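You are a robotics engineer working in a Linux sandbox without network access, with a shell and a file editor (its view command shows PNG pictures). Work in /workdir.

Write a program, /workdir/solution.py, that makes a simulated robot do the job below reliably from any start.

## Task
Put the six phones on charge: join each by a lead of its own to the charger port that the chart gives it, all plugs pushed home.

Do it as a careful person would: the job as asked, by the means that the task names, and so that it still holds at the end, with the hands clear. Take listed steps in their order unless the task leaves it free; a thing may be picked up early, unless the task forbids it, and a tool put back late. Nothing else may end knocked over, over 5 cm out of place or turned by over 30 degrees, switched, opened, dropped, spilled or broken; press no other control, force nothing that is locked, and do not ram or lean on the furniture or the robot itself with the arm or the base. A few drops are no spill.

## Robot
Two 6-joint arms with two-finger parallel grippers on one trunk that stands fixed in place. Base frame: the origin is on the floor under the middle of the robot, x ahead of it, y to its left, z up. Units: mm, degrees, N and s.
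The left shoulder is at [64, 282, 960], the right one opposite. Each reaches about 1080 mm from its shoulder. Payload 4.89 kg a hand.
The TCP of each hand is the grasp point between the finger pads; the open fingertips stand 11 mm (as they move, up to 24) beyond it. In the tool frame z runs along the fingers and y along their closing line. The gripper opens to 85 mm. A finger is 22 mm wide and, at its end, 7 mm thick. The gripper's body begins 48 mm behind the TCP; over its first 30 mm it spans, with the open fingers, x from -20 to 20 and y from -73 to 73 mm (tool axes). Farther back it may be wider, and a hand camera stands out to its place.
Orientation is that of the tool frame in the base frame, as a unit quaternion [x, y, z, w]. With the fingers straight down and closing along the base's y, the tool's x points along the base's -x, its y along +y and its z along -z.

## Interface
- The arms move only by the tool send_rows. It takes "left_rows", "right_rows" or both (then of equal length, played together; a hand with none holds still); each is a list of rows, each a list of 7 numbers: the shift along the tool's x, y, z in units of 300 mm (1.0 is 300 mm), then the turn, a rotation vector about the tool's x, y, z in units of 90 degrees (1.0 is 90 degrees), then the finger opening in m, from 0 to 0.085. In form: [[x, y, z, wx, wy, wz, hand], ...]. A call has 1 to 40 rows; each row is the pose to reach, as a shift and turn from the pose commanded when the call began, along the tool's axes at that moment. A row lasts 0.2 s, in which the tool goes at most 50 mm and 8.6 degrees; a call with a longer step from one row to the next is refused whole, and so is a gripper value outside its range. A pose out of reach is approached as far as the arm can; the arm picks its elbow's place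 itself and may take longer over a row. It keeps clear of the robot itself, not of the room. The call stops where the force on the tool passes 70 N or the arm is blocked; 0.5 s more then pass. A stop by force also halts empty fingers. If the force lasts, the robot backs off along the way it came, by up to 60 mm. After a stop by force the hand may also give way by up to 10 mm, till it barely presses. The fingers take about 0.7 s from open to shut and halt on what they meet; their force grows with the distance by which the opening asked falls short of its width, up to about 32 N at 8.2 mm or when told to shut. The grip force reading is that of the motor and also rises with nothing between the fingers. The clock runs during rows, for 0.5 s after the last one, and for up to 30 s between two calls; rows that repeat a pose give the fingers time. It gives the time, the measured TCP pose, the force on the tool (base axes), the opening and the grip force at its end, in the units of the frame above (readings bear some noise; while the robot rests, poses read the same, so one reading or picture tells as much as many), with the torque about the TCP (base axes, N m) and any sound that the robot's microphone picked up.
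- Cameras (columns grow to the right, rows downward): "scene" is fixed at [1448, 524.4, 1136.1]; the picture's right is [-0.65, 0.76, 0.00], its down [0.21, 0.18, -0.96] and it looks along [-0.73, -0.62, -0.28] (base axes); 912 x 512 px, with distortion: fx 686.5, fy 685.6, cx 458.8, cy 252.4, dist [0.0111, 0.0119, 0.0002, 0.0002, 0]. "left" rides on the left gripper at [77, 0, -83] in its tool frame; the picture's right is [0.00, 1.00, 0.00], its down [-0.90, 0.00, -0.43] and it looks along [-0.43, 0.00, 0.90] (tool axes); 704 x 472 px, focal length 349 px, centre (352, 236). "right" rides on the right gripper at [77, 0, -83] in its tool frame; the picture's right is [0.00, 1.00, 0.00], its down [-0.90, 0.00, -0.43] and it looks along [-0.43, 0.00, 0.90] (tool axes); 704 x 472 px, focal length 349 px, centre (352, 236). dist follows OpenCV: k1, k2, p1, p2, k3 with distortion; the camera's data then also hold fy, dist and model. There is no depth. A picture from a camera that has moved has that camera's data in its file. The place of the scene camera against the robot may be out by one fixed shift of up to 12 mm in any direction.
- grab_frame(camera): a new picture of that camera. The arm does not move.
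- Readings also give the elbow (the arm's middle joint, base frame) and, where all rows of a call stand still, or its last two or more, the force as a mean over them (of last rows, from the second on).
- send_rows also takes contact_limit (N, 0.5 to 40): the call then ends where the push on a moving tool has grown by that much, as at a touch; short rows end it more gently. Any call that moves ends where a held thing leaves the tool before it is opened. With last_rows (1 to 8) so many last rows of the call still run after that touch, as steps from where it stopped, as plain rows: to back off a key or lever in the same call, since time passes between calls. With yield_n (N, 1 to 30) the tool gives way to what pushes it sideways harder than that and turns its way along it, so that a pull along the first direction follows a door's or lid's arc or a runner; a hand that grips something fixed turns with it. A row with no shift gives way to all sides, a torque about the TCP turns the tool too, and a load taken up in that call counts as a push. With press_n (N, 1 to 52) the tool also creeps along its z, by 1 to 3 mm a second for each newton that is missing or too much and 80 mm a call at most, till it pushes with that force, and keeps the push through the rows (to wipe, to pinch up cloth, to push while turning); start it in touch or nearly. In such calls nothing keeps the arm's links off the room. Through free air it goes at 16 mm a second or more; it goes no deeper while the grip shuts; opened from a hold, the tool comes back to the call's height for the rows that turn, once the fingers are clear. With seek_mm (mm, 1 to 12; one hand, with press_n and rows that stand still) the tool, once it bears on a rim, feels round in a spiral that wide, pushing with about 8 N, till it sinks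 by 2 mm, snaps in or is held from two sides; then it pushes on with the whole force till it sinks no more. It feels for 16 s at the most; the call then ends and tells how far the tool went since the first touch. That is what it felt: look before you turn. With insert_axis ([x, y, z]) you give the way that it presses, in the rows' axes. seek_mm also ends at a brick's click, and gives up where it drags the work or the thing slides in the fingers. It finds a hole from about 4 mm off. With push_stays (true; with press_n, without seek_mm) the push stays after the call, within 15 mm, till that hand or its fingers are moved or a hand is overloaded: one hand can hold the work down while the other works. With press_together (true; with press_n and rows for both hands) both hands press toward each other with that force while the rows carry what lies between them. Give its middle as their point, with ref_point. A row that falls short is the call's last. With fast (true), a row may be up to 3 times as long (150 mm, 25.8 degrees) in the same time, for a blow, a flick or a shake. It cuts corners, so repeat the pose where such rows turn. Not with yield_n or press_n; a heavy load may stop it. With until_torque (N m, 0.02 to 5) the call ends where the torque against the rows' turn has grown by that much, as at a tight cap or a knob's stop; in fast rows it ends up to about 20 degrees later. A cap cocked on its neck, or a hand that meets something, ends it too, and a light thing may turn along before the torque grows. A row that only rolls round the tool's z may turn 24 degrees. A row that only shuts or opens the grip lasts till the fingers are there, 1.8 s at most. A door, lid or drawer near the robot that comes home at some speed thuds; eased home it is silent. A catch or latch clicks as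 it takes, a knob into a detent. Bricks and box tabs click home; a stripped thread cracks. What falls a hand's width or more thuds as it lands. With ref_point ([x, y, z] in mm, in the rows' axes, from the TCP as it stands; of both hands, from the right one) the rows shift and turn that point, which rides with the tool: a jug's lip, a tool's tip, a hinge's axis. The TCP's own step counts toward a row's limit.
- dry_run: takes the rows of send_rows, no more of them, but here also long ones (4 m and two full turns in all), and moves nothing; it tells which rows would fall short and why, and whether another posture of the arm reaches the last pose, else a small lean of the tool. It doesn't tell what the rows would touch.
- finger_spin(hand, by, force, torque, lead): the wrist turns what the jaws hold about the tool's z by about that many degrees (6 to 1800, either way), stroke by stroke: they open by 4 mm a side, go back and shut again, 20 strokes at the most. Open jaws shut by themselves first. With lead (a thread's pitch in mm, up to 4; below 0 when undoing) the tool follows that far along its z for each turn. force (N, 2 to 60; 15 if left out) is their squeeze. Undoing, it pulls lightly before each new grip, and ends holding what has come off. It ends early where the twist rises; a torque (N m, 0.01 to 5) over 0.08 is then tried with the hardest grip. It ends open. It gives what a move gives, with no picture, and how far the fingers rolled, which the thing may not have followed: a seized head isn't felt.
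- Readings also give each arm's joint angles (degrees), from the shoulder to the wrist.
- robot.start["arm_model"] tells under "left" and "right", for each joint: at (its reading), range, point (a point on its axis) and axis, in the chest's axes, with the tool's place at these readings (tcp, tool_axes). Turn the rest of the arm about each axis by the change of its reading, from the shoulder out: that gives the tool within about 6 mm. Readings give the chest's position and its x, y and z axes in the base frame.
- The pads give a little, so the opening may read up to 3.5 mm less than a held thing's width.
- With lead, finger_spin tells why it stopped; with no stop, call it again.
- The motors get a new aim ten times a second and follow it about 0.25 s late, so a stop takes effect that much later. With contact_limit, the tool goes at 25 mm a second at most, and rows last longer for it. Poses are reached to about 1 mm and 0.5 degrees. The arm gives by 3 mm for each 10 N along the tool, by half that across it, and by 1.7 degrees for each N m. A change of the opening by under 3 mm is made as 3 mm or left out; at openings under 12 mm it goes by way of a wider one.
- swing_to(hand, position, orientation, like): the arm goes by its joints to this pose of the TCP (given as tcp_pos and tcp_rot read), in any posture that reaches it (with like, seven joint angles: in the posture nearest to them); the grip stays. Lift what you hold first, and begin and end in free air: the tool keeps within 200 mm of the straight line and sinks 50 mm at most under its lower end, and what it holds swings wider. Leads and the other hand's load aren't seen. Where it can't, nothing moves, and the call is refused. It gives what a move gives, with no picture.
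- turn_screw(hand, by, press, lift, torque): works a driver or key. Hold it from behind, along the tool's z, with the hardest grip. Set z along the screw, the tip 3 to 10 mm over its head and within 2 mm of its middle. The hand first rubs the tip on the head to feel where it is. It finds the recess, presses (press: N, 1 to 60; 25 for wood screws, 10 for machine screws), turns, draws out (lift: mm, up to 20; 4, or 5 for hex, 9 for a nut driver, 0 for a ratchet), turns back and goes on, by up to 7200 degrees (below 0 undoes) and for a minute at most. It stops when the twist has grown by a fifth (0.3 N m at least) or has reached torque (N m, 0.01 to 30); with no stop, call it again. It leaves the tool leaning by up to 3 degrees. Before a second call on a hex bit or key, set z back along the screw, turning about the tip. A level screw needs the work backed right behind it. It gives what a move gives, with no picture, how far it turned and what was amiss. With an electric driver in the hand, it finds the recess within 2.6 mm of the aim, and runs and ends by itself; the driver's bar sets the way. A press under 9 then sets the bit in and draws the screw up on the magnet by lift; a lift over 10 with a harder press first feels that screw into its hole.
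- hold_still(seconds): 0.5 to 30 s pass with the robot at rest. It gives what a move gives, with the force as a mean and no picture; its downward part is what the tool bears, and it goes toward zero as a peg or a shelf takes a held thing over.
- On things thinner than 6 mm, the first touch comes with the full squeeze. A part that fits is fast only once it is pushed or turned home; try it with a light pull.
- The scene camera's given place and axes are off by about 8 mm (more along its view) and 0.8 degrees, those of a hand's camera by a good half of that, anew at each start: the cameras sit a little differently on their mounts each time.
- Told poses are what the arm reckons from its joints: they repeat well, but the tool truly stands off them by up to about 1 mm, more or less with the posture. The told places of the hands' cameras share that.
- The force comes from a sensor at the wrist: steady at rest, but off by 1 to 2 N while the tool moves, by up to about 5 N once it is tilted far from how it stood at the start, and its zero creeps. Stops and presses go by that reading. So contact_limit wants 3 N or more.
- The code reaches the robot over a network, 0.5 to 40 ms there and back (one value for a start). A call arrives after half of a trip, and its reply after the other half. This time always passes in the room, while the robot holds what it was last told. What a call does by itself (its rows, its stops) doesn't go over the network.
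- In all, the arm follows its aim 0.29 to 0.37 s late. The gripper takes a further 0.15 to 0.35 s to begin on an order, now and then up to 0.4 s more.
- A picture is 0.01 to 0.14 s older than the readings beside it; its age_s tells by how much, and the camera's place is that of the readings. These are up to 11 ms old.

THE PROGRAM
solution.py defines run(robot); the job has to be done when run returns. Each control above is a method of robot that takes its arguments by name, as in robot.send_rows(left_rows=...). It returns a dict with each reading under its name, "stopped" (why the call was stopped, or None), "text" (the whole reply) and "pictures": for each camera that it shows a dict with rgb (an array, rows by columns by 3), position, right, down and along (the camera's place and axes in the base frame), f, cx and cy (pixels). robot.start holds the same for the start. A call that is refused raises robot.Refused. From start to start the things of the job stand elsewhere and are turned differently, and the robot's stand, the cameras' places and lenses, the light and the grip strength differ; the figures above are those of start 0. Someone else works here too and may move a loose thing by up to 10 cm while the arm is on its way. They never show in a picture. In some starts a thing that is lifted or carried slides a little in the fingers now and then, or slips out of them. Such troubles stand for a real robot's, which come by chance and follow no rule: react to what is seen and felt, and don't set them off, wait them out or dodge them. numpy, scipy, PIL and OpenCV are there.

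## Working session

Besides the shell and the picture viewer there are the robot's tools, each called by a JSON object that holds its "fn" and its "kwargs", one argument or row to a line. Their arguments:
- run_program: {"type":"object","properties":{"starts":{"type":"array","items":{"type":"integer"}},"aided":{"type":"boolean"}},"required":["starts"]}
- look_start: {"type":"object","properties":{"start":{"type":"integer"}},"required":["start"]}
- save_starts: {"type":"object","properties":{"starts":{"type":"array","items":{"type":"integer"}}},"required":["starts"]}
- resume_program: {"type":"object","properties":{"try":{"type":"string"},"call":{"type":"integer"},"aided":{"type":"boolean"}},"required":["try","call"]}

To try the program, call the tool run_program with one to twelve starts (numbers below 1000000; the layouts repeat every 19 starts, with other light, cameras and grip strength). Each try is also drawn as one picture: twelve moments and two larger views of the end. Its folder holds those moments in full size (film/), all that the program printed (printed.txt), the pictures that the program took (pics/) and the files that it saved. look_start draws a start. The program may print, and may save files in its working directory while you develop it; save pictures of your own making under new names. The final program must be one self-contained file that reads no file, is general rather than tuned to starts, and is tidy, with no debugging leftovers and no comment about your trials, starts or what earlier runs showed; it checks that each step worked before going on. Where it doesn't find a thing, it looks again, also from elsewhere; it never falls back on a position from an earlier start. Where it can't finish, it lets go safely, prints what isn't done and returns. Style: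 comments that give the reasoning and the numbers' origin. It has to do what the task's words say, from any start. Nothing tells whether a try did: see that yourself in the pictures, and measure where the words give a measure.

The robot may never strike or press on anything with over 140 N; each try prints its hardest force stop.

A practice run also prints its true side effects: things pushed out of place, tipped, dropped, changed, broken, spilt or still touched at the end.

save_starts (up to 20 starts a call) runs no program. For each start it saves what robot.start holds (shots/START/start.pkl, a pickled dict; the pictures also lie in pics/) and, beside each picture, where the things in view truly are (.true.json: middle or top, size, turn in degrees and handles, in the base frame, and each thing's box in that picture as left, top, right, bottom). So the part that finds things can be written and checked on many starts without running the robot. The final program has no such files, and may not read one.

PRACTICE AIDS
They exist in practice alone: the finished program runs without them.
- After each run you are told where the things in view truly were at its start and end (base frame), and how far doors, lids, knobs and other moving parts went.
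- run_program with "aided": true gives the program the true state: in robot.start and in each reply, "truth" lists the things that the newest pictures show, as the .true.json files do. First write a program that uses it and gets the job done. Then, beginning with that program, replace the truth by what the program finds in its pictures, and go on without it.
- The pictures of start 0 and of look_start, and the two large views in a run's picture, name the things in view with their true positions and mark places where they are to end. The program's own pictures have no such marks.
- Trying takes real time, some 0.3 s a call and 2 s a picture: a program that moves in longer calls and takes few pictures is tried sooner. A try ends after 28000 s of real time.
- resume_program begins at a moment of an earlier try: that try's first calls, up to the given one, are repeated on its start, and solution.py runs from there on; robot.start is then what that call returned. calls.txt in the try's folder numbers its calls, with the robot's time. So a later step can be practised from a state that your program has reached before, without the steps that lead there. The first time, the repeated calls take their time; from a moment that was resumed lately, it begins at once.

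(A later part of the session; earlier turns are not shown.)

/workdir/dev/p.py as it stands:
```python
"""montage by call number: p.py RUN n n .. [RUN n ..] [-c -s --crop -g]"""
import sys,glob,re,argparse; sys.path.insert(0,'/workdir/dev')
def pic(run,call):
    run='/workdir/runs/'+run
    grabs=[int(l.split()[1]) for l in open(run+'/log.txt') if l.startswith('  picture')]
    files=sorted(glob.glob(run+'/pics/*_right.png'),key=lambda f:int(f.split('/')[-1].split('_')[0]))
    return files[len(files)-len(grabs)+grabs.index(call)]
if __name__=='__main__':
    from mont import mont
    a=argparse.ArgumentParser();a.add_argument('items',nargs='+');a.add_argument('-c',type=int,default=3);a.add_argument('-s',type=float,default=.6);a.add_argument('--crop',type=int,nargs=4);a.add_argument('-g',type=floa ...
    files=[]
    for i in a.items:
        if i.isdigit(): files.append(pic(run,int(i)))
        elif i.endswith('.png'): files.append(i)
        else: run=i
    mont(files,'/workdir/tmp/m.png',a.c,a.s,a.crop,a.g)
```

{"fn": "run_program", "kwargs": {
  "starts": [190,198,205,202,206,207,193,200],
  "aided": true
}}

```text
start 190: the program ran to its end; ended at 855 s after 437 calls; force stops 0; side effects: none; picture: runs/037_start190/film.png
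truly, at the start (base frame, mm): white charging lead middle [959.0, 71.0, 743.0]; wide white plug middle [1016.0, -26.0, 744.0], turned -160.0 degrees; small white plug middle [985.0, -38.0, 743.0], turned -156.0 degrees; black charging lead middle [918.0, 75.0, 743.0]; wide black plug middle [933.0, -40.0, 744.0], turned -174.0 degrees; small black plug middle [888.0, -30.0, 743.0], turned 176.0 degrees; white charging lead middle [819.0, 74.0, 743.0]; wide white plug middle [851.0, -33.0, 744.0], turned -174.0 degrees; small white plug middle [817.0, -38.0, 743.0], turned -178.0 degrees; black charging lead middle [786.0, 133.0, 743.0]; wide black plug middle [790.0, 19.0, 745.0], turned 170.0 degrees; small black plug middle [754.0, 27.0, 743.0], turned 171.0 degrees; white charging lead middle [724.0, 67.0, 742.0]; wide white plug middle [737.0, -45.0, 744.0], turned 177.0 degrees; small white plug middle [699.0, -43.0, 743.0], turned 177.0 degrees; black charging lead middle [669.0, 177.0, 741.0]
truly, at the end (base frame, mm): white charging lead middle [897.0, 2.0, 762.0]; wide white plug middle [915.0, -71.0, 766.0], turned 180.0 degrees; small white plug middle [913.0, -118.0, 809.0], turned 178.0 degrees; black charging lead middle [907.0, -24.0, 770.0]; wide black plug middle [819.0, -70.0, 766.0], turned 179.0 degrees; small black plug middle [990.0, -118.0, 809.0], turned -180.0 degrees; white charging lead middle [800.0, -6.0, 764.0]; wide white plug middle [867.0, -70.0, 766.0], turned 180.0 degrees; small white plug middle [757.0, -118.0, 809.0], turned 179.0 degrees; black charging lead middle [830.0, 3.0, 776.0]; wide black plug middle [771.0, -71.0, 766.0], turned -180.0 degrees; small black plug middle [834.0, -118.0, 809.0], turned -180.0 degrees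; white charging lead middle [619.0, -27.0, 764.0]; wide white plug middle [675.0, -71.0, 766.0], turned -180.0 degrees; small white plug middle [678.0, -118.0, 809.0], turned 180.0 degrees; black charging lead middle [646.0, -13.0, 768.0]
Not done: [] troubles 1 []

start 198: the program ran to its end; ended at 1182 s after 613 calls; force stops 0; side effects: none; picture: runs/037_start198/film.png
truly, at the start (base frame, mm): white charging lead middle [1009.0, 63.0, 742.0]; wide white plug middle [1014.0, -49.0, 744.0], turned 173.0 degrees; small white plug middle [976.0, -44.0, 743.0], turned 173.0 degrees; black charging lead middle [867.0, 116.0, 743.0]; wide black plug middle [934.0, 25.0, 744.0], turned -155.0 degrees; small black plug middle [900.0, 8.0, 744.0], turned -152.0 degrees; white charging lead middle [880.0, 108.0, 744.0]; wide white plug middle [836.0, 6.0, 744.0], turned 154.0 degrees; small white plug middle [804.0, 25.0, 743.0], turned 146.0 degrees; black charging lead middle [775.0, 91.0, 742.0]; wide black plug middle [785.0, -25.0, 744.0], turned -176.0 degrees; small black plug middle [765.0, -13.0, 743.0], turned -172.0 degrees; white charging lead middle [716.0, 96.0, 743.0]; wide white plug middle [709.0, -16.0, 744.0], turned 170.0 degrees; small white plug middle [673.0, -9.0, 743.0], turned 164.0 degrees; black charging lead middle [668.0, 109.0, 742.0]
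truly, at the end (base frame, mm): white charging lead middle [927.0, 5.0, 765.0]; wide white plug middle [915.0, -71.0, 766.0], turned 180.0 degrees; small white plug middle [911.0, -118.0, 809.0], turned 179.0 degrees; black charging lead middle [912.0, -17.0, 776.0]; wide black plug middle [819.0, -70.0, 767.0], turned 179.0 degrees; small black plug middle [990.0, -118.0, 809.0], turned -180.0 degrees; white charging lead middle [809.0, -18.0, 761.0]; wide white plug middle [867.0, -70.0, 766.0], turned 180.0 degrees; small white plug middle [757.0, -118.0, 809.0], turned 179.0 degrees; black charging lead middle [825.0, -5.0, 771.0]; wide black plug middle [771.0, -71.0, 766.0], turned -180.0 degrees; small black plug middle [833.0, -118.0, 809.0], turned -180.0 degrees; white charging lead middle [648.0, 0.0, 767.0]; wide white plug middle [675.0, -71.0, 766.0], turned 180.0 degrees; small white plug middle [677.0, -118.0, 809.0], turned -180.0 degrees; black charging lead middle [638.0, 5.0, 767.0]
Not done: [] troubles 6 []

start 205: the program ran to its end; ended at 1498 s after 774 calls; force stops 0; side effects: none; picture: runs/037_start205/film.png
truly, at the start (base frame, mm): white charging lead middle [964.0, 153.0, 742.0]; wide white plug middle [1011.0, 50.0, 744.0], turned -166.0 degrees; small white plug middle [974.0, 41.0, 743.0], turned -166.0 degrees; black charging lead middle [856.0, 134.0, 743.0]; wide black plug middle [908.0, 33.0, 744.0], turned -163.0 degrees; small black plug middle [872.0, 23.0, 743.0], turned -166.0 degrees; white charging lead middle [853.0, 73.0, 744.0]; wide white plug middle [874.0, -37.0, 744.0], turned 177.0 degrees; small white plug middle [836.0, -34.0, 743.0], turned 177.0 degrees; black charging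 lead middle [805.0, 103.0, 743.0]; wide black plug middle [792.0, -9.0, 744.0], turned 164.0 degrees; small black plug middle [755.0, 1.0, 743.0], turned 164.0 degrees; white charging lead middle [668.0, 97.0, 742.0]; wide white plug middle [696.0, -12.0, 744.0], turned -175.0 degrees; small white plug middle [659.0, -15.0, 743.0], turned -175.0 degrees; black charging lead middle [605.0, 66.0, 742.0]
truly, at the end (base frame, mm): white charging lead middle [867.0, 33.0, 748.0]; wide white plug middle [915.0, -70.0, 765.0], turned -180.0 degrees; small white plug middle [927.0, -30.0, 746.0], turned -127.0 degrees; black charging lead middle [877.0, -37.0, 769.0]; wide black plug middle [819.0, -71.0, 766.0], turned 180.0 degrees; small black plug middle [990.0, -118.0, 809.0], turned -180.0 degrees; white charging lead middle [804.0, -5.0, 766.0]; wide white plug middle [866.0, -69.0, 766.0], turned -175.0 degrees; small white plug middle [757.0, -118.0, 809.0], turned 179.0 degrees; black charging lead middle [826.0, 0.0, 770.0]; wide black plug middle [771.0, -70.0, 766.0], turned 180.0 degrees; small black plug middle [835.0, -118.0, 809.0], turned 180.0 degrees; white charging lead middle [645.0, -2.0, 767.0]; wide white plug middle [675.0, -71.0, 766.0], turned 180.0 degrees; small white plug middle [678.0, -118.0, 809.0], turned 180.0 degrees; black charging lead middle [637.0, 4.0, 768.0]
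ABORT
Not done: ['phone 5 in the rack'] troubles 17 []

start 202: the program ran to its end; ended at 934 s after 490 calls; force stops 0; side effects: none; picture: runs/037_start202/film.png
truly, at the start (base frame, mm): white charging lead middle [937.0, 119.0, 742.0]; wide white plug middle [1008.0, 32.0, 744.0], turned -150.0 degrees; small white plug middle [975.0, 13.0, 743.0], turned -150.0 degrees; black charging lead middle [870.0, 96.0, 742.0]; wide black plug middle [924.0, -3.0, 744.0], turned -155.0 degrees; small black plug middle [890.0, -15.0, 743.0], turned -165.0 degrees; white charging lead middle [796.0, 128.0, 742.0]; wide white plug middle [830.0, 21.0, 744.0], turned -171.0 degrees; small white plug middle [793.0, 16.0, 743.0], turned -177.0 degrees; black charging lead middle [749.0, 69.0, 742.0]; wide black plug middle [776.0, -40.0, 744.0], turned -176.0 degrees; small black plug middle [738.0, -43.0, 743.0], turned -176.0 degrees; white charging lead middle [650.0, 104.0, 742.0]; wide white plug middle [702.0, 4.0, 744.0], turned -162.0 degrees; small white plug middle [665.0, -7.0, 743.0], turned -162.0 degrees; black charging lead middle [593.0, 100.0, 742.0]
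truly, at the end (base frame, mm): white charging lead middle [880.0, -2.0, 766.0]; wide white plug middle [915.0, -71.0, 766.0], turned 180.0 degrees; small white plug middle [912.0, -118.0, 809.0], turned 178.0 degrees; black charging lead middle [899.0, -26.0, 775.0]; wide black plug middle [819.0, -71.0, 766.0], turned 180.0 degrees; small black plug middle [990.0, -118.0, 809.0], turned -180.0 degrees; white charging lead middle [797.0, -8.0, 764.0]; wide white plug middle [867.0, -70.0, 765.0], turned -180.0 degrees; small white plug middle [757.0, -118.0, 809.0], turned 179.0 degrees; black charging lead middle [815.0, 9.0, 777.0]; wide black plug middle [771.0, -71.0, 766.0], turned -180.0 degrees; small black plug middle [833.0, -118.0, 808.0], turned -180.0 degrees; white charging lead middle [646.0, -2.0, 766.0]; wide white plug middle [675.0, -71.0, 766.0], turned 180.0 degrees; small white plug middle [678.0, -118.0, 809.0], turned 180.0 degrees; black charging lead middle [637.0, 5.0, 767.0]
Not done: [] troubles 3 []

start 206: the program ran to its end; ended at 731 s after 393 calls; force stops 0; side effects: none; picture: runs/037_start206/film.png
truly, at the start (base frame, mm): white charging lead middle [992.0, 88.0, 742.0]; wide white plug middle [1018.0, -21.0, 744.0], turned -176.0 degrees; small white plug middle [981.0, -24.0, 743.0], turned -176.0 degrees; black charging lead middle [938.0, 75.0, 742.0]; wide black plug middle [947.0, -37.0, 744.0], turned 175.0 degrees; small black plug middle [909.0, -34.0, 743.0], turned 175.0 degrees; white charging lead middle [846.0, 119.0, 742.0]; wide white plug middle [869.0, 9.0, 744.0], turned -178.0 degrees; small white plug middle [831.0, 8.0, 743.0], turned -178.0 degrees; black charging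 lead middle [784.0, 136.0, 742.0]; wide black plug middle [794.0, 22.0, 744.0], turned -179.0 degrees; small black plug middle [757.0, 29.0, 743.0], turned 172.0 degrees; white charging lead middle [717.0, 104.0, 742.0]; wide white plug middle [714.0, -9.0, 744.0], turned 168.0 degrees; small white plug middle [677.0, -2.0, 743.0], turned 168.0 degrees; black charging lead middle [551.0, 79.0, 740.0]
truly, at the end (base frame, mm): white charging lead middle [911.0, 5.0, 765.0]; wide white plug middle [915.0, -71.0, 766.0], turned 180.0 degrees; small white plug middle [912.0, -118.0, 809.0], turned 180.0 degrees; black charging lead middle [909.0, -22.0, 773.0]; wide black plug middle [819.0, -71.0, 766.0], turned 180.0 degrees; small black plug middle [991.0, -118.0, 809.0], turned 180.0 degrees; white charging lead middle [803.0, -3.0, 766.0]; wide white plug middle [867.0, -71.0, 766.0], turned 180.0 degrees; small white plug middle [757.0, -118.0, 809.0], turned 179.0 degrees; black charging lead middle [832.0, -1.0, 773.0]; wide black plug middle [771.0, -71.0, 766.0], turned -180.0 degrees; small black plug middle [833.0, -118.0, 809.0], turned -180.0 degrees; white charging lead middle [646.0, -2.0, 766.0]; wide white plug middle [675.0, -71.0, 766.0], turned 180.0 degrees; small white plug middle [678.0, -118.0, 809.0], turned 180.0 degrees; black charging lead middle [637.0, 5.0, 767.0]
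Not done: [] troubles 3 []

start 207: the program ran to its end; ended at 1171 s after 593 calls; force stops 0; side effects: none; picture: runs/037_start207/film.png
truly, at the start (base frame, mm): white charging lead middle [1032.0, 120.0, 742.0]; wide white plug middle [996.0, 13.0, 744.0], turned 152.0 degrees; small white plug middle [963.0, 31.0, 743.0], turned 152.0 degrees; black charging lead middle [857.0, 129.0, 742.0]; wide black plug middle [874.0, 17.0, 744.0], turned 179.0 degrees; small black plug middle [836.0, 18.0, 743.0], turned 179.0 degrees; white charging lead middle [926.0, 70.0, 742.0]; wide white plug middle [926.0, -42.0, 744.0], turned 170.0 degrees; small white plug middle [888.0, -36.0, 743.0], turned 170.0 degrees; black charging lead middle [736.0, 107.0, 742.0]; wide black plug middle [776.0, 1.0, 744.0], turned -169.0 degrees; small black plug middle [739.0, -6.0, 743.0], turned -169.0 degrees; white charging lead middle [680.0, 101.0, 742.0]; wide white plug middle [696.0, -10.0, 744.0], turned 178.0 degrees; small white plug middle [658.0, -9.0, 743.0], turned 178.0 degrees; black charging lead middle [571.0, 24.0, 742.0]
truly, at the end (base frame, mm): white charging lead middle [925.0, -13.0, 758.0]; wide white plug middle [915.0, -70.0, 766.0], turned 180.0 degrees; small white plug middle [911.0, -118.0, 809.0], turned -180.0 degrees; black charging lead middle [803.0, -5.0, 765.0]; wide black plug middle [867.0, -70.0, 766.0], turned 180.0 degrees; small black plug middle [757.0, -118.0, 809.0], turned 178.0 degrees; white charging lead middle [918.0, -17.0, 769.0]; wide white plug middle [819.0, -71.0, 766.0], turned 180.0 degrees; small white plug middle [990.0, -118.0, 809.0], turned 180.0 degrees; black charging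 lead middle [835.0, -5.0, 769.0]; wide black plug middle [771.0, -71.0, 766.0], turned 180.0 degrees; small black plug middle [834.0, -118.0, 809.0], turned -180.0 degrees; white charging lead middle [633.0, -7.0, 771.0]; wide white plug middle [675.0, -71.0, 766.0], turned 180.0 degrees; small white plug middle [678.0, -118.0, 809.0], turned 180.0 degrees; black charging lead middle [639.0, 4.0, 765.0]
Not done: [] troubles 5 []

start 193: the program ran to its end; ended at 1285 s after 676 calls; force stops 0; side effects: none; picture: runs/037_start193/film.png
truly, at the start (base frame, mm): white charging lead middle [967.0, 76.0, 743.0]; wide white plug middle [1035.0, -13.0, 744.0], turned -155.0 degrees; small white plug middle [1001.0, -32.0, 743.0], turned -153.0 degrees; black charging lead middle [953.0, 125.0, 743.0]; wide black plug middle [927.0, 4.0, 744.0], turned 158.0 degrees; small black plug middle [891.0, 45.0, 743.0], turned 167.0 degrees; white charging lead middle [830.0, 113.0, 742.0]; wide white plug middle [845.0, 1.0, 744.0], turned 178.0 degrees; small white plug middle [807.0, 3.0, 743.0], turned 178.0 degrees; black charging lead middle [737.0, 84.0, 742.0]; wide black plug middle [773.0, -23.0, 744.0], turned -171.0 degrees; small black plug middle [736.0, -28.0, 743.0], turned -171.0 degrees; white charging lead middle [669.0, 100.0, 742.0]; wide white plug middle [700.0, -8.0, 744.0], turned -174.0 degrees; small white plug middle [662.0, -12.0, 743.0], turned -174.0 degrees; black charging lead middle [570.0, 140.0, 741.0]
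truly, at the end (base frame, mm): white charging lead middle [880.0, -14.0, 780.0]; wide white plug middle [915.0, -71.0, 766.0], turned 180.0 degrees; small white plug middle [912.0, -118.0, 808.0], turned 180.0 degrees; black charging lead middle [917.0, -36.0, 787.0]; wide black plug middle [819.0, -70.0, 766.0], turned -180.0 degrees; small black plug middle [990.0, -118.0, 809.0], turned 180.0 degrees; white charging lead middle [784.0, -14.0, 763.0]; wide white plug middle [867.0, -71.0, 766.0], turned 180.0 degrees; small white plug middle [757.0, -118.0, 809.0], turned 178.0 degrees; black charging lead middle [829.0, 2.0, 773.0]; wide black plug middle [771.0, -71.0, 766.0], turned -180.0 degrees; small black plug middle [833.0, -118.0, 809.0], turned -180.0 degrees; white charging lead middle [624.0, -15.0, 769.0]; wide white plug middle [675.0, -71.0, 766.0], turned 180.0 degrees; small white plug middle [678.0, -118.0, 809.0], turned 180.0 degrees; black charging lead middle [640.0, 5.0, 766.0]
Not done: [] troubles 13 []

start 200: the program ran to its end; ended at 1848 s after 927 calls; force stops 1, the hardest at 70 N; side effects: none; picture: runs/037_start200/film.png
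truly, at the start (base frame, mm): white charging lead middle [993.0, 88.0, 742.0]; wide white plug middle [1015.0, -23.0, 744.0], turned -178.0 degrees; small white plug middle [977.0, -24.0, 743.0], turned -178.0 degrees; black charging lead middle [880.0, 69.0, 742.0]; wide black plug middle [927.0, -34.0, 744.0], turned -165.0 degrees; small black plug middle [890.0, -43.0, 743.0], turned -165.0 degrees; white charging lead middle [818.0, 110.0, 742.0]; wide white plug middle [845.0, 0.0, 744.0], turned -176.0 degrees; small white plug middle [807.0, -2.0, 743.0], turned -176.0 degrees; black charging lead middle [741.0, 76.0, 743.0]; wide black plug middle [775.0, -32.0, 744.0], turned -172.0 degrees; small black plug middle [737.0, -36.0, 743.0], turned -174.0 degrees; white charging lead middle [701.0, 139.0, 742.0]; wide white plug middle [706.0, 30.0, 744.0], turned 170.0 degrees; small white plug middle [673.0, 27.0, 743.0], turned 172.0 degrees; black charging lead middle [596.0, 26.0, 742.0]
truly, at the end (base frame, mm): white charging lead middle [860.0, -13.0, 764.0]; wide white plug middle [915.0, -71.0, 766.0], turned 180.0 degrees; small white plug middle [910.0, -117.0, 808.0], turned -171.0 degrees; black charging lead middle [889.0, -48.0, 801.0]; wide black plug middle [819.0, -70.0, 766.0], turned 179.0 degrees; small black plug middle [990.0, -118.0, 809.0], turned -180.0 degrees; white charging lead middle [789.0, -11.0, 761.0]; wide white plug middle [865.0, -69.0, 766.0], turned -172.0 degrees; small white plug middle [757.0, -118.0, 809.0], turned 179.0 degrees; black charging lead middle [739.0, 44.0, 746.0]; wide black plug middle [771.0, -71.0, 766.0], turned -180.0 degrees; small black plug middle [728.0, -56.0, 743.0], turned -161.0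 degrees; white charging lead middle [669.0, 3.0, 763.0]; wide white plug middle [675.0, -71.0, 766.0], turned 180.0 degrees; small white plug middle [678.0, -118.0, 809.0], turned 179.0 degrees; black charging lead middle [639.0, 5.0, 767.0]
ABORT
Not done: ['phone 4 in the rack'] troubles 17 []
```

```bash
cd /workdir; for s in 190 198 205 202 206 207 193 200; do echo "== $s"; awk '/^-- state/{st=$3} /TROUBLE/{print st": "$0} /^hang|^evict|pop/{print st": "substr($0,1,150)}' runs/037_start$s/log.txt; done
```

```text
== 190
200: TROUBLE the fingers closed to 0.0 mm on the wide plug
252:     r 9 aim [827.7 -85.8 820. ] at [828.1 -85.8 819.5] F [ 0.2  0.5 -0.4] gap 13.6 t 516.2  ['heard: pop']
== 198
51: TROUBLE the fingers closed to 0.0 mm on the small plug
80: TROUBLE something lies beside the small plug
148: TROUBLE a cable holds the fingers off the small plug
164: TROUBLE something lies beside the small plug
194: TROUBLE the small plug has slid back between the fingers
403:     r 9 aim [826.7 -84.5 820.3] at [827.  -84.3 820. ] F [ 0.5  1.2 -0.9] gap 13.5 t 800.9  ['heard: pop']
466: TROUBLE a cable holds the fingers off the wide plug
543:     r 9 aim [722.3 -41.6 787.1] at [722.2 -42.  786.9] F [-0.2 -0.8 -0.2] gap 16.0 t 1080.6  ['heard: pop']
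== 205
80: TROUBLE the fingers closed to 8.1 mm on the wide plug
94: TROUBLE the fingers closed to 8.1 mm on the wide plug
112: TROUBLE the wide plug is not where it was seen
122: TROUBLE the wide plug is not where it was seen
132:     r 9 aim [827.6 -84.4 820.2] at [827.8 -84.6 819.8] F [-1.1 -0.9  0.1] gap 13.6 t 248.0  ['heard: pop']
132: hang [765.9 102.5 742.9] [ 755.5   47.3 1193.1] True
248:     r 13 aim [ 884.6 -101.7  827.5] at [ 885.9 -100.2  813.2] F [-2.2  3.8 27.8] gap 16.1 t 668.2  ['heard: pop']
248: TROUBLE the plug does not go into port 1
374: TROUBLE a small plug has left its hole
441: TROUBLE the fingers closed to 6.8 mm on the small plug
458: TROUBLE the small plug is not where it was seen
468: TROUBLE the small plug is not where it was seen
479: TROUBLE the right hand was held up at [933. -74. 841.]
488: TROUBLE the right hand was held up at [932. -74. 842.]
497: TROUBLE the right hand was held up at [932. -74. 842.]
506: TROUBLE the right hand was held up at [933. -74. 842.]
515: TROUBLE the right hand was held up at [933. -75. 842.]
524:     r 9 aim [827.7 -84.  820.4] at [827.7 -84.  820.2] F [-0.7 -1.4 -0.3] gap 13.6 t 1043.6  ['heard: pop']
542: TROUBLE the right hand was held up at [932. -73. 843.]
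690:     r 9 aim [723.1 -41.1 786.1] at [723.5 -41.3 785.9] F [ 1.3 -1.7 -0.2] gap 16.1 t 1366.0  ['heard: pop']
757: TROUBLE the right hand was held up at [933. -74. 842.]
766: TROUBLE the right hand was held up at [933. -74. 842.]
== 202
161: TROUBLE the wide plug is caught under something, or has slipped
179: TROUBLE the plug does not go into port 1
315:     r 9 aim [827.1 -84.9 821.7] at [827.1 -84.9 821.6] F [ 0.4 -0.7  1.3] gap 13.7 t 618.4  ['heard: pop']
387: TROUBLE a cable holds the fingers off the small plug
419:     r 9 aim [722.7 -41.4 788.4] at [721.9 -41.2 788.4] F [ 0.2 -1.6 -0.7] gap 16.0 t 827.1  ['heard: pop']
== 206
78: TROUBLE the fingers closed to 4.3 mm on the wide plug
196:     r 9 aim [827.8 -85.  820.6] at [827.7 -85.9 820.4] F [-0.2  0.4  0.3] gap 13.6 t 392.0  ['heard: pop']
229: TROUBLE something lies beside the small plug
240: TROUBLE something lies beside the small plug
322:     r 9 aim [722.9 -41.9 787.6] at [722.2 -41.5 787.3] F [ 1.3  0.4 -0.4] gap 16.1 t 629.7  ['heard: pop']
== 207
205: TROUBLE something lies beside the small plug
220: TROUBLE something lies beside the small plug
250: TROUBLE the fingers closed to 0.0 mm on the small plug
283: TROUBLE the fingers closed to 0.0 mm on the small plug
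301:     r 9 aim [914.6 -43.5 788.7] at [914.6 -43.4 789. ] F [-0.5  0.1 -0.2] gap 16.0 t 626.3  ['heard: pop']
301: hang [785.2 122.3 742.1] [ 775.7   66.6 1192.1] True
301: TROUBLE the wide plug has slid back between the fingers
401:     r 9 aim [827.7 -84.6 820. ] at [827.5 -85.2 819.4] F [ 0.6  0.1 -1.8] gap 13.6 t 842.9  ['heard: pop']
511:     r 9 aim [722.3 -41.4 786.8] at [722.5 -41.4 786.8] F [-0.6  0.   0.6] gap 16.0 t 1056.2  ['heard: pop']
== 193
143: TROUBLE the wide plug has slid back between the fingers
185: TROUBLE the wide plug is not where it was seen
238: TROUBLE the wide plug is not where it was seen
248: TROUBLE the wide plug is not where it was seen
258:     r 9 aim [912.1 -90.5 831.6] at [911.9 -90.6 831.2] F [-0.5  0.1  0.4] gap 12.1 t 511.3  ['heard: pop']
258: hang [815.9  72.6 744. ] [ 805.4   17.3 1194.6] True
281: TROUBLE the wide plug is not where it was seen
288: TROUBLE the wide plug is not where it was seen
299: TROUBLE the wide plug is not where it was seen
310:     r 9 aim [912.4 -90.6 831.9] at [912.4 -90.8 831.8] F [-0.6  0.   1.1] gap 12.1 t 612.5  ['heard: pop']
310: hang [806.   92.6 744. ] [ 796.3   37.8 1194.6] True
329: TROUBLE the wide plug is not where it was seen
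336: TROUBLE the wide plug is not where it was seen
347:     r 9 aim [828.3 -84.2 821.8] at [828.6 -84.5 821.4] F [ 0.2 -0.6 -0.7] gap 13.7 t 699.4  ['heard: pop']
365: TROUBLE the wide plug is not where it was seen
466:     r 9 aim [723.2 -41.  788.4] at [722.7 -41.1 788.2] F [-0.3  0.2  0.4] gap 16.0 t 919.2  ['heard: pop']
505: TROUBLE a cable holds the fingers off the small plug
545:     r 9 aim [911.7 -90.9 831.4] at [911.4 -91.  831.7] F [-1.2 -0.5  0.1] gap 12.1 t 1069.4  ['heard: pop']
545: hang [805.9  72.6 744. ] [ 796.2   17.5 1194.1] True
577: TROUBLE a cable holds the fingers off the wide plug
589: TROUBLE a cable holds the fingers off the wide plug
646:     r 9 aim [867.5 -42.1 787.6] at [868.  -42.4 787.6] F [-1.3 -0.5  0.4] gap 16.0 t 1254.0  ['heard: pop']
== 200
165: TROUBLE a cable holds the fingers off the small plug
181: TROUBLE a cable holds the fingers off the small plug
251: TROUBLE the fingers closed to 0.5 mm on the wide plug
284: TROUBLE the plug does not go into port 1
429:     r 9 aim [827.2 -84.2 820.9] at [826.7 -84.7 820.6] F [ 0.  -0.5  0.9] gap 13.7 t 835.8  ['heard: pop']
429: TROUBLE the fingers are 13.2 mm apart with the small plug
447: TROUBLE the fingers closed to 0.0 mm on the small plug
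480: TROUBLE the small plug is not where it was seen
491: TROUBLE the fingers closed to 3.1 mm on the small plug
509:     r 9 aim [819.1 -42.  787.7] at [819.  -42.  787.4] F [-0.3 -0.7  2.7] gap 16.1 t 1000.6  ['heard: pop']
509: hang [795.4 102.3 742.9] [ 785.3   47.1 1193. ] True
532: TROUBLE the way to the small plug is barred
547: TROUBLE the fingers are 6.5 mm apart with the small plug
571: TROUBLE the fingers closed to 6.7 mm on the small plug
589: TROUBLE the fingers closed to 6.7 mm on the small plug
622: TROUBLE the small plug is not where it was seen
633:     r 9 aim [818.7 -41.4 787.3] at [818.5 -40.9 787.2] F [1.  0.7 2.9] gap 16.1 t 1275.2  ['heard: pop']
633: hang [625.3  22.4 742.9] [ 614.9  -32.3 1192.8] True
795:     r 9 aim [722.8 -41.  787.5] at [722.8 -41.5 787.3] F [0.2 0.8 2.5] gap 16.1 t 1621.8  ['heard: pop']
881:     r 9 aim [827.5 -84.5 821.3] at [827.6 -84.3 821.2] F [ 0.2 -0.8  1.8] gap 13.7 t 1783.8  ['heard: pop']
899: TROUBLE the right hand was held up at [746.  20. 816.]
912: TROUBLE the right hand was held up at [745.  17. 856.]
914: TROUBLE the right hand was held up at [746.  16. 864.]
915: TROUBLE the right hand was held up at [685.  13. 855.]
```

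```bash
cd /workdir && python dev/s.py 037_start205 40 560 | cut -c1-230
```

```text
S40[42] ww(875,-33,87 q0.79)>port2[44][46] q0.80 take0,0,0 ins[55] [ 0.2 -0.1 1. ] 90.0 90 t8.9 OK [ 0. 0.1 -0.2]
S59[61] sb(870,25,104 q0.72)>phone6[63][65] q0.74 e-6/8 take0,0,2 ins[76] [-0. -0.7 1.2] 90.0 90 t5.5 OK [ 0.6 1. -0. ]
S80[82] wb(905,32,131 q0.74)>port3[84][86] q0.75 take0,0,10 TROUBLE the fingers closed to 8.1 mm on the wide plug
S94[96][98][100] wb(913,29,114 q0.57)>port3[102][104] q0.58 z744.0 t-5.3 lying wb(912,30,116 q0.61) other 0.64 e0/-12 take0,5,10 TROUBLE the fingers closed to 8.1 mm on the wide plug
S112[114][116][118] ?wb(912,30,114 q0.58 z744.0 t-5.3)>port3[120][122] q0.56 z748.0 t0.0 lying wb(914,31,114 q0.52) other 0.64 TROUBLE the wide plug is not where it was seen
S122[124][126][128] ?wb(912,30,114 q0.58 z744.0 t-5.3)>port3[130][132] q0.54 z748.1 t0.0 lying wb(914,32,114 q0.53) other 0.65 TROUBLE the wide plug is not where it was seen
S132[134][136][138] ?wb(912,30,114 q0.58 z744.0 t-5.3)>port3 HEARD: pop'] hang [765.9 102.5 742.9] [ 755.5 47.3 1193.1] True ins[149] [-0. 0.1 0.3] 90.0 90 t6.8 OK [-0.3 -0.2 0.1]
S153[155][157][159] wb(750,88,199 q0.70)>port3[161][163] q0.76 e-6/4 take0,0,0 ins side-13[174] [ 0.3 -0.9 1.4] 90.0 89 t8.1 OK [ 0.1 1.1 -0.1]
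S178[180][182][184] shift ww(1011,55,107>(925,12,105 shift sw(973,44,106>(900,3,105[186][188] q0.78 sl0,0,30
S194[196][198][200] shift ww(1011,55,107>(930,2,105[202][204] q0.75 sl0,10,41
S209[211][213][215] shift ww(991,42,107>(930,-8,105[217][219] q0.78 sl0,0,36
S225[227][229][231] sw(901,4,95 q0.76)>phone5[233][235] q0.79 e-6/0 take0,10,2 ins[244] [ 0.2 -0.7 1.4] 90.0 92 t4.5 OK [-0.5 2. -0.4]
S248[250][252][254] ww(966,-29,139 q0.75)>port1[256][258] q0.79 take10,-25,4[266] before level [ 0.4 -3.4 5. ] 92.0 55 level 90 -25 10 1.1 ins[271] [ 0.5 -1.1 -3.8] 89.0 57 t5.1 t4.9 t4.7 t4.8 t5.2 t4.6 t4.6 t4.7 t2.6 t3.8 r4.3 r4
S374 TROUBLE a small plug has left its hole
S381
S381[383][385][387] ww(909,-30,85 q0.65)>port1[389][391] q0.73 z744.2 t6.4 e0/-24 take0,10,0[400] before level [-0.3 -0.7 0.6] 89.0 92 level 120 10 10 -0.1 ins[405] [ 0. -1.1 0.7] 90.0 91 t7.8 OK [-0.3 1. 0.1]
S409[411][413][415] ?sw(947,-59,120 q0.72)>phone5[417][419] q0.56 lying sw(959,-60,125 q0.50) shift sw(958,-59,125>(915,-17,105 sl0,-30,15
S426[428][430][432] ?sw(915,-17,105 q0.56)>phone5[434][436] q0.52 z743.2 t4.4 lying sw(932,-37,136 q0.51) shift sw(933,-38,137>(905,3,105 sl0,-30,9
S441[443][445][447] ?sw(905,3,105 q0.52)>phone5[449][451] q0.48 z746.7 t0.0 lying sw(915,-16,152 q0.46) other 0.45 e-6/0 take0,0,6 TROUBLE the fingers closed to 6.8 mm on the small plug
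S458[460][462][464] ?sw(912,-16,150 q0.48 z746.7 t0.0)>phone5[466][468] q0.46 lying sw(918,-20,149 q0.48) other 0.41 TROUBLE the small plug is not where it was seen
S468[470][472][474] ?sw(912,-16,150 q0.48 z746.7 t0.0)>phone5[476][478] q0.27 lying sw(791,52,148 q0.09) TROUBLE the small plug is not where it was seen
S479[481][483][485] ?sw(912,-16,150 q0.48 z746.7 t0.0)>phone5 TROUBLE the right hand was held up at [933. -74. 841.]
S488[490][492][494] ?sw(912,-16,150 q0.48 z746.7 t0.0)>phone5 TROUBLE the right hand was held up at [932. -74. 842.]
S497[499][501][503] ?sw(912,-16,150 q0.48 z746.7 t0.0)>phone5 TROUBLE the right hand was held up at [932. -74. 842.]
S506[508][510][512] ?sw(912,-16,150 q0.48 z746.7 t0.0)>phone5 TROUBLE the right hand was held up at [933. -74. 842.]
S515[517][519][521] ?sw(912,-16,150 q0.48 z746.7 t0.0)>phone5 TROUBLE the right hand was held up at [933. -75. 842.]
S524[526][528][530] HEARD: pop'] ins[538] [0.5 0.3 0.3] 91.0 89 t6.1 OK [-0.5 0.6 0.3]
S542[544][546][548] ?sw(912,-16,150 q0.48 z746.7 t0.0)>phone5 TROUBLE the right hand was held up at [932. -73. 843.]
S551[553][555][557] wb(777,18,66 q0.61)>port4[559][561] q0.60 lying wb(778,17,68 q0.64) other 0.54 e0/-36 hemmed shift wb(778,16,66>(785,3,66 sl0,0,0
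```

```bash
cd /workdir && python dev/ov.py 037_start205 1 500; cat dev/ov.py | head -30
```

```text
['23', '42', '61', '82', '96', '114', '124', '134', '155', '180', '196', '211', '227', '250', '383', '411', '428', '443', '460', '470', '481', '490', '499']
"""montage of the first picture of each step: ov.py RUN [from to] [-c -s]"""
import sys,re,subprocess
run=sys.argv[1]; lo,hi=(int(sys.argv[2]),int(sys.argv[3])) if len(sys.argv)>3 else (0,1e9)
L=open('/workdir/runs/%s/log.txt'%run).read().splitlines(); out=[]; want=False
for l in L:
    if l.startswith('-- state'): want=lo<=int(l.split()[2])<=hi
    if l.startswith('  picture'):
        last=l.split()[1]
        if want: out.append(last); want=False
if hi>=int(last) and last not in out: out.append(last)
print(out)
subprocess.run(['python','/workdir/dev/p.py',run,*out,'-c','4','-s','0.7','--crop','90','50','590','360']+sys.argv[4:])
```

View /workdir/tmp/m.png

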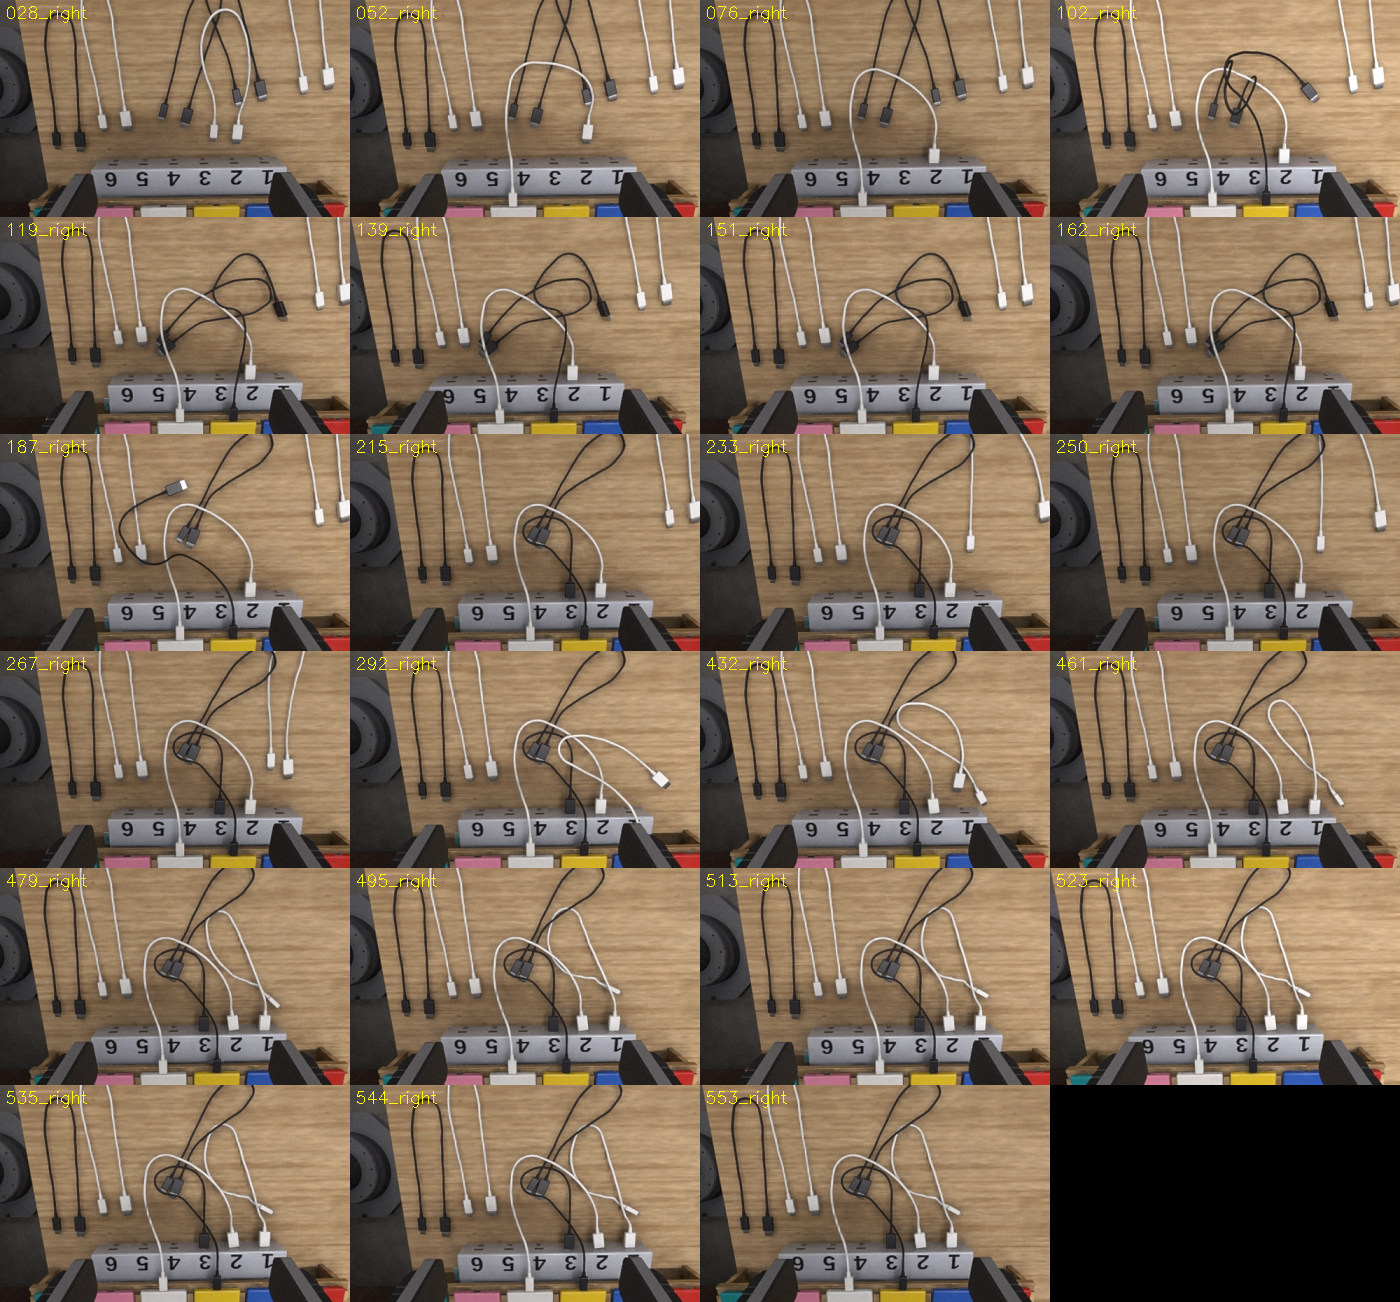

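```bash
cd /workdir && python dev/s.py 037_start200 100 930 | cut -c1-250; python dev/ov.py 037_start200 150 930 -c 5 -s 0.6
```

```text
S106[108][110][112] wb(926,-33,130 q0.74)>port3[114][116] q0.74 take0,0,8[124] before level [-0.3 -0.9 0.6] 90.0 90 level 10 0 0 1.6 ins side-13[129] [ 0.1 -1.2 -0.1] 90.0 90 t8.6 OK [-0.5 0.4 0.2]
S133[135][137][139] shift ww(1017,-18,95>(950,-27,95 shift sw(978,-20,94>(920,-27,94[141][143] q0.77 sl0,0,24
S149[151][153][155] shift ww(1017,-18,95>(950,-27,95[157][159] q0.74 other 0.67 sl0,0,36
S165[167][169][171] sw(920,-25,81 q0.77)>phone5[173][175] q0.78 e0/-16 take0,10,2 TROUBLE a cable holds the fingers off the small plug
S181[183][185][187] sw(920,-25,82 q0.76)>phone5[189][191] q0.78 e0/-16 take0,10,2 TROUBLE a cable holds the fingers off the small plug
S197[199][201][203] sw(920,-25,82 q0.78)>phone5[205][207] q0.79 shift sw(920,-26,81>(900,-22,81 sl0,0,9
S212[214][216][218] sw(900,-20,80 q0.78)>phone5[220][222] q0.79 e6/0 take0,5,2 ins[232] [-0.1 -0.4 0.5] 90.0 91 t6.9 OK [-0.8 -0.5 -0.3]
S236[238][240][242] ww(966,-50,123 q0.76)>port1[244][246] q0.76 shift ww(965,-50,123>(925,-32,105 sl0,-15,15
S251[253][255][257] ww(944,-47,117 q0.73)>port1[259][261] q0.75 take-15,10,8 STOP:hand): the force on the tool passed its limit TROUBLE the fingers closed to 0.5 mm on the wide plug
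S268[270][272][274] ww(980,-50,146 q0.77)>port1[276][278] q0.79 shift ww(980,-50,145>(920,-42,105 sl0,-45,21
S284[286][288][290] ww(926,-49,108 q0.75)>port1[292][294] q0.77 e-30/12 take-5,10,4[304] before level [ 0.3 -4.4 0.7] 91.0 90 level 90 10 10 1.7 ins[309] [ 0.1 -3.9 -2.1] 90.0 76 t-1.9 t-1.8 t-1.9 t-1.9 t-1.9 t-1.6 t-1.7 t-1.4 t-1.4 t-1.2[338] failed
S393[395][397][399] ww(904,-39,106 q0.76)>port1[401][403] q0.78 e-12/-4 take0,0,2[412] before level [-0.3 -0.8 1.6] 91.0 80 level 90 0 10 -0.2 ins[417] [ 0.4 -1. 0.1] 90.0 85 t4.0 t-0.8 t3.2 r4.1 r8.7 OK(-3, 0) [-0.6 2. -0.6]
S429[431][433][435] HEARD: pop'] ins TROUBLE the fingers are 13.2 mm apart with the small plug put down sb(850,-12,90 q1.00)
S447[449][451][453] ?sb(850,-12,90 q1.00)>phone6[455][457] q0.57 z760.2 t13.7 lying sb(847,-2,78 q0.32) other 0.49 e0/8 take0,0,0 TROUBLE the fingers closed to 0.0 mm on the small plug
S465[467][469][471] ?sb(850,-4,76 q0.57 z760.2 t13.7)>phone6[473][475] q0.55 z757.9 t10.3 lying sb(848,-7,77 q0.29) other 0.55 e12/8 hemmed shift sb(847,-0,75>(835,-12,75 sl0,15,0 e-6/0
S480[482][484][486] ?sb(835,-12,75 q0.55)>phone6[488][490] q0.39 z754.5 t-7.8 lying sb(842,-12,57 q0.38) other 0.47 TROUBLE the small plug is not where it was seen
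S491[493][495][497] ?sb(835,-12,75 q0.55)>phone6[499][501] q0.48 lying sb(716,109,97 q0.50) other 0.42 e18/-8 take0,0,0 TROUBLE the fingers closed to 3.1 mm on the small plug
S509[511][513][515] ?sb(716,110,97 q0.48)>phone6 HEARD: pop'] hang [795.4 102.3 742.9] [ 785.3 47.1 1193. ] True ins[528] [ 0.2 -0.5 0.2] 90.0 93 t9.3 OK [-0.5 -0.3 0. ]
S532[534][536][538] sb(795,91,197 q0.69)>phone6[540][542] q0.73 e-6/-16 take0,0,0 TROUBLE the way to the small plug is barred
S547[549][551][553] sb(794,91,198 q0.67)>phone6[555][557] q0.72 e-6/-16 take0,0,0 ins TROUBLE the fingers are 6.5 mm apart with the small plug put down sb(810,93,149 q0.72)
S571[573][575][577] ?sb(810,93,149 q0.72)>phone6[579][581] q0.51 z745.2 t12.1 lying sb(813,92,176 q0.36) e0/8 take0,-5,6 TROUBLE the fingers closed to 6.7 mm on the small plug
S589[591][593][595] ?sb(814,93,173 q0.51 z745.2 t12.1)>phone6[597][599] q0.51 z745.0 t10.8 lying sb(815,93,178 q0.38) e0/8 take0,-5,6 TROUBLE the fingers closed to 6.7 mm on the small plug
S607[609][611][613] ?sb(816,93,177 q0.51 z745.0 t10.8)>phone6[615][617] q0.49 z744.0 t5.7 lying sb(716,131,266 q0.54) shift sb(716,131,266>(720,108,216 sl0,-165,3 e-6/0
S622[624][626][628] ?sb(720,108,216 q0.54)>phone6[630][632] q0.47 lying sb(817,17,325 q0.48) other 0.43 TROUBLE the small plug is not where it was seen
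S633[635][637][639] ?sb(720,108,216 q0.54)>phone6 HEARD: pop'] hang [625.3 22.4 742.9] [ 614.9 -32.3 1192.8] True ins[652] [ 0.3 -0. -0.1] 90.0 95 t9.2 OK [-0.5 0.1 -0.6]
S656[658][660][662] ?sb(625,22,40 q0.54)>phone6[664][666] q0.71 z749.7 t38.3 e0/-4 take0,0,0[677] before level [-0.3 0.9 -0.3] 90.0 98 level 40 0 0 1.1 ins[682] [-0.2 -0.1 0.4] 90.0 91 t7.2 OK [-0.8 -0.3 -0.2]
S686[688][690][692] wb(774,-27,101 q0.63)>port4[694][696] q0.54 lying wb(774,-28,104 q0.57) e0/-24 take0,0,0[705] before level [-0.4 0.2 0.7] 90.0 90 level -10 0 0 0.0 ins side-43[710] [-0.4 0.5 0.5] 90.0 90 t9.7 OK [-0.6 -0.7 -0.2]
S714[716][718][720] ww(695,14,60 q0.76)>port6 shift sb(738,-49,111>(730,-17,105[722][724] q0.77 sl0,0,0
S729[731][733][735] ww(694,18,68 q0.77)>port6 shift sb(735,-35,114>(740,-17,105[737][739] q0.77 sl0,0,0
S744[746][748][750] ww(694,18,68 q0.76)>port6[752][754] q0.78 z744.3 t4.1 e0/-28 take0,0,0[763] before level [-0.1 3.1 0.1] 90.0 91 level -70 0 0 -0.1 ins[768] [0.1 2.3 0.3] 90.0 91 t12.0 OK [-0.3 -3. 0.1]
S772[774][776][778] sw(645,19,39 q0.81)>phone2[780][782] q0.79 e6/0 take0,0,0 ins[791] [ 0.3 0.1 -0. ] 90.0 90 t7.4 OK [-0.5 -0.2 -0.3]
S795[797][799][801] HEARD: pop'] ins side31[811] [-0.5 -0. 0.1] 90.0 91 t9.0 OK [-0.6 -0.1 -0. ]
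S815[817][819][821] wb(616,-82,91 q0.70)>port5 shift sb(725,-60,130>(730,-17,105[823][825] q0.73 sl0,0,0
S830[832][834][836] wb(616,-82,91 q0.70)>port5[838][840] q0.75 take0,0,8[849] level -70 0 0 1.3 ins[854] t10.1 OK [-0.6 -1.1 0.1]
S858[860][862][864] sb(578,-86,71 q0.71)>phone1[866][868] q0.78 take0,0,2 ins[877] t7.6 OK [-0.5 -0.4 0. ]
S881[883][885][887] HEARD: pop'] ins[895] [-0.2 0.4 0.4] 90.0 89 t6.7 OK [-1.3 -0.5 0.3]
S899[901][903][905] sb(727,-53,109 q0.72)>phone4[907][909] q0.56 lying sb(727,-53,109 q0.68) shift sb(727,-53,109>(730,-17,105 sl16,60,-42 e18/0 TROUBLE the right hand was held up at [746. 20. 816.]
S912 TROUBLE the right hand was held up at [745. 17. 856.]
S914 TROUBLE the right hand was held up at [746. 16. 864.]
S915[917][919][921] sb(727,-53,109 q0.71)>phone4[923][925] q0.57 lying sb(727,-53,110 q0.67) shift sb(727,-53,110>(730,-17,105 sl16,-90,42 e-24/0 TROUBLE the right hand was held up at [685. 13. 855.][927]
['167', '183', '199', '214', '238', '253', '270', '286', '395', '431', '449', '467', '482', '493', '511', '534', '549', '573', '591', '609', '624', '635', '658', '688', '716', '731', '746', '774', '797', '817', '832', '860', '883', '901', '917', '927']
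```

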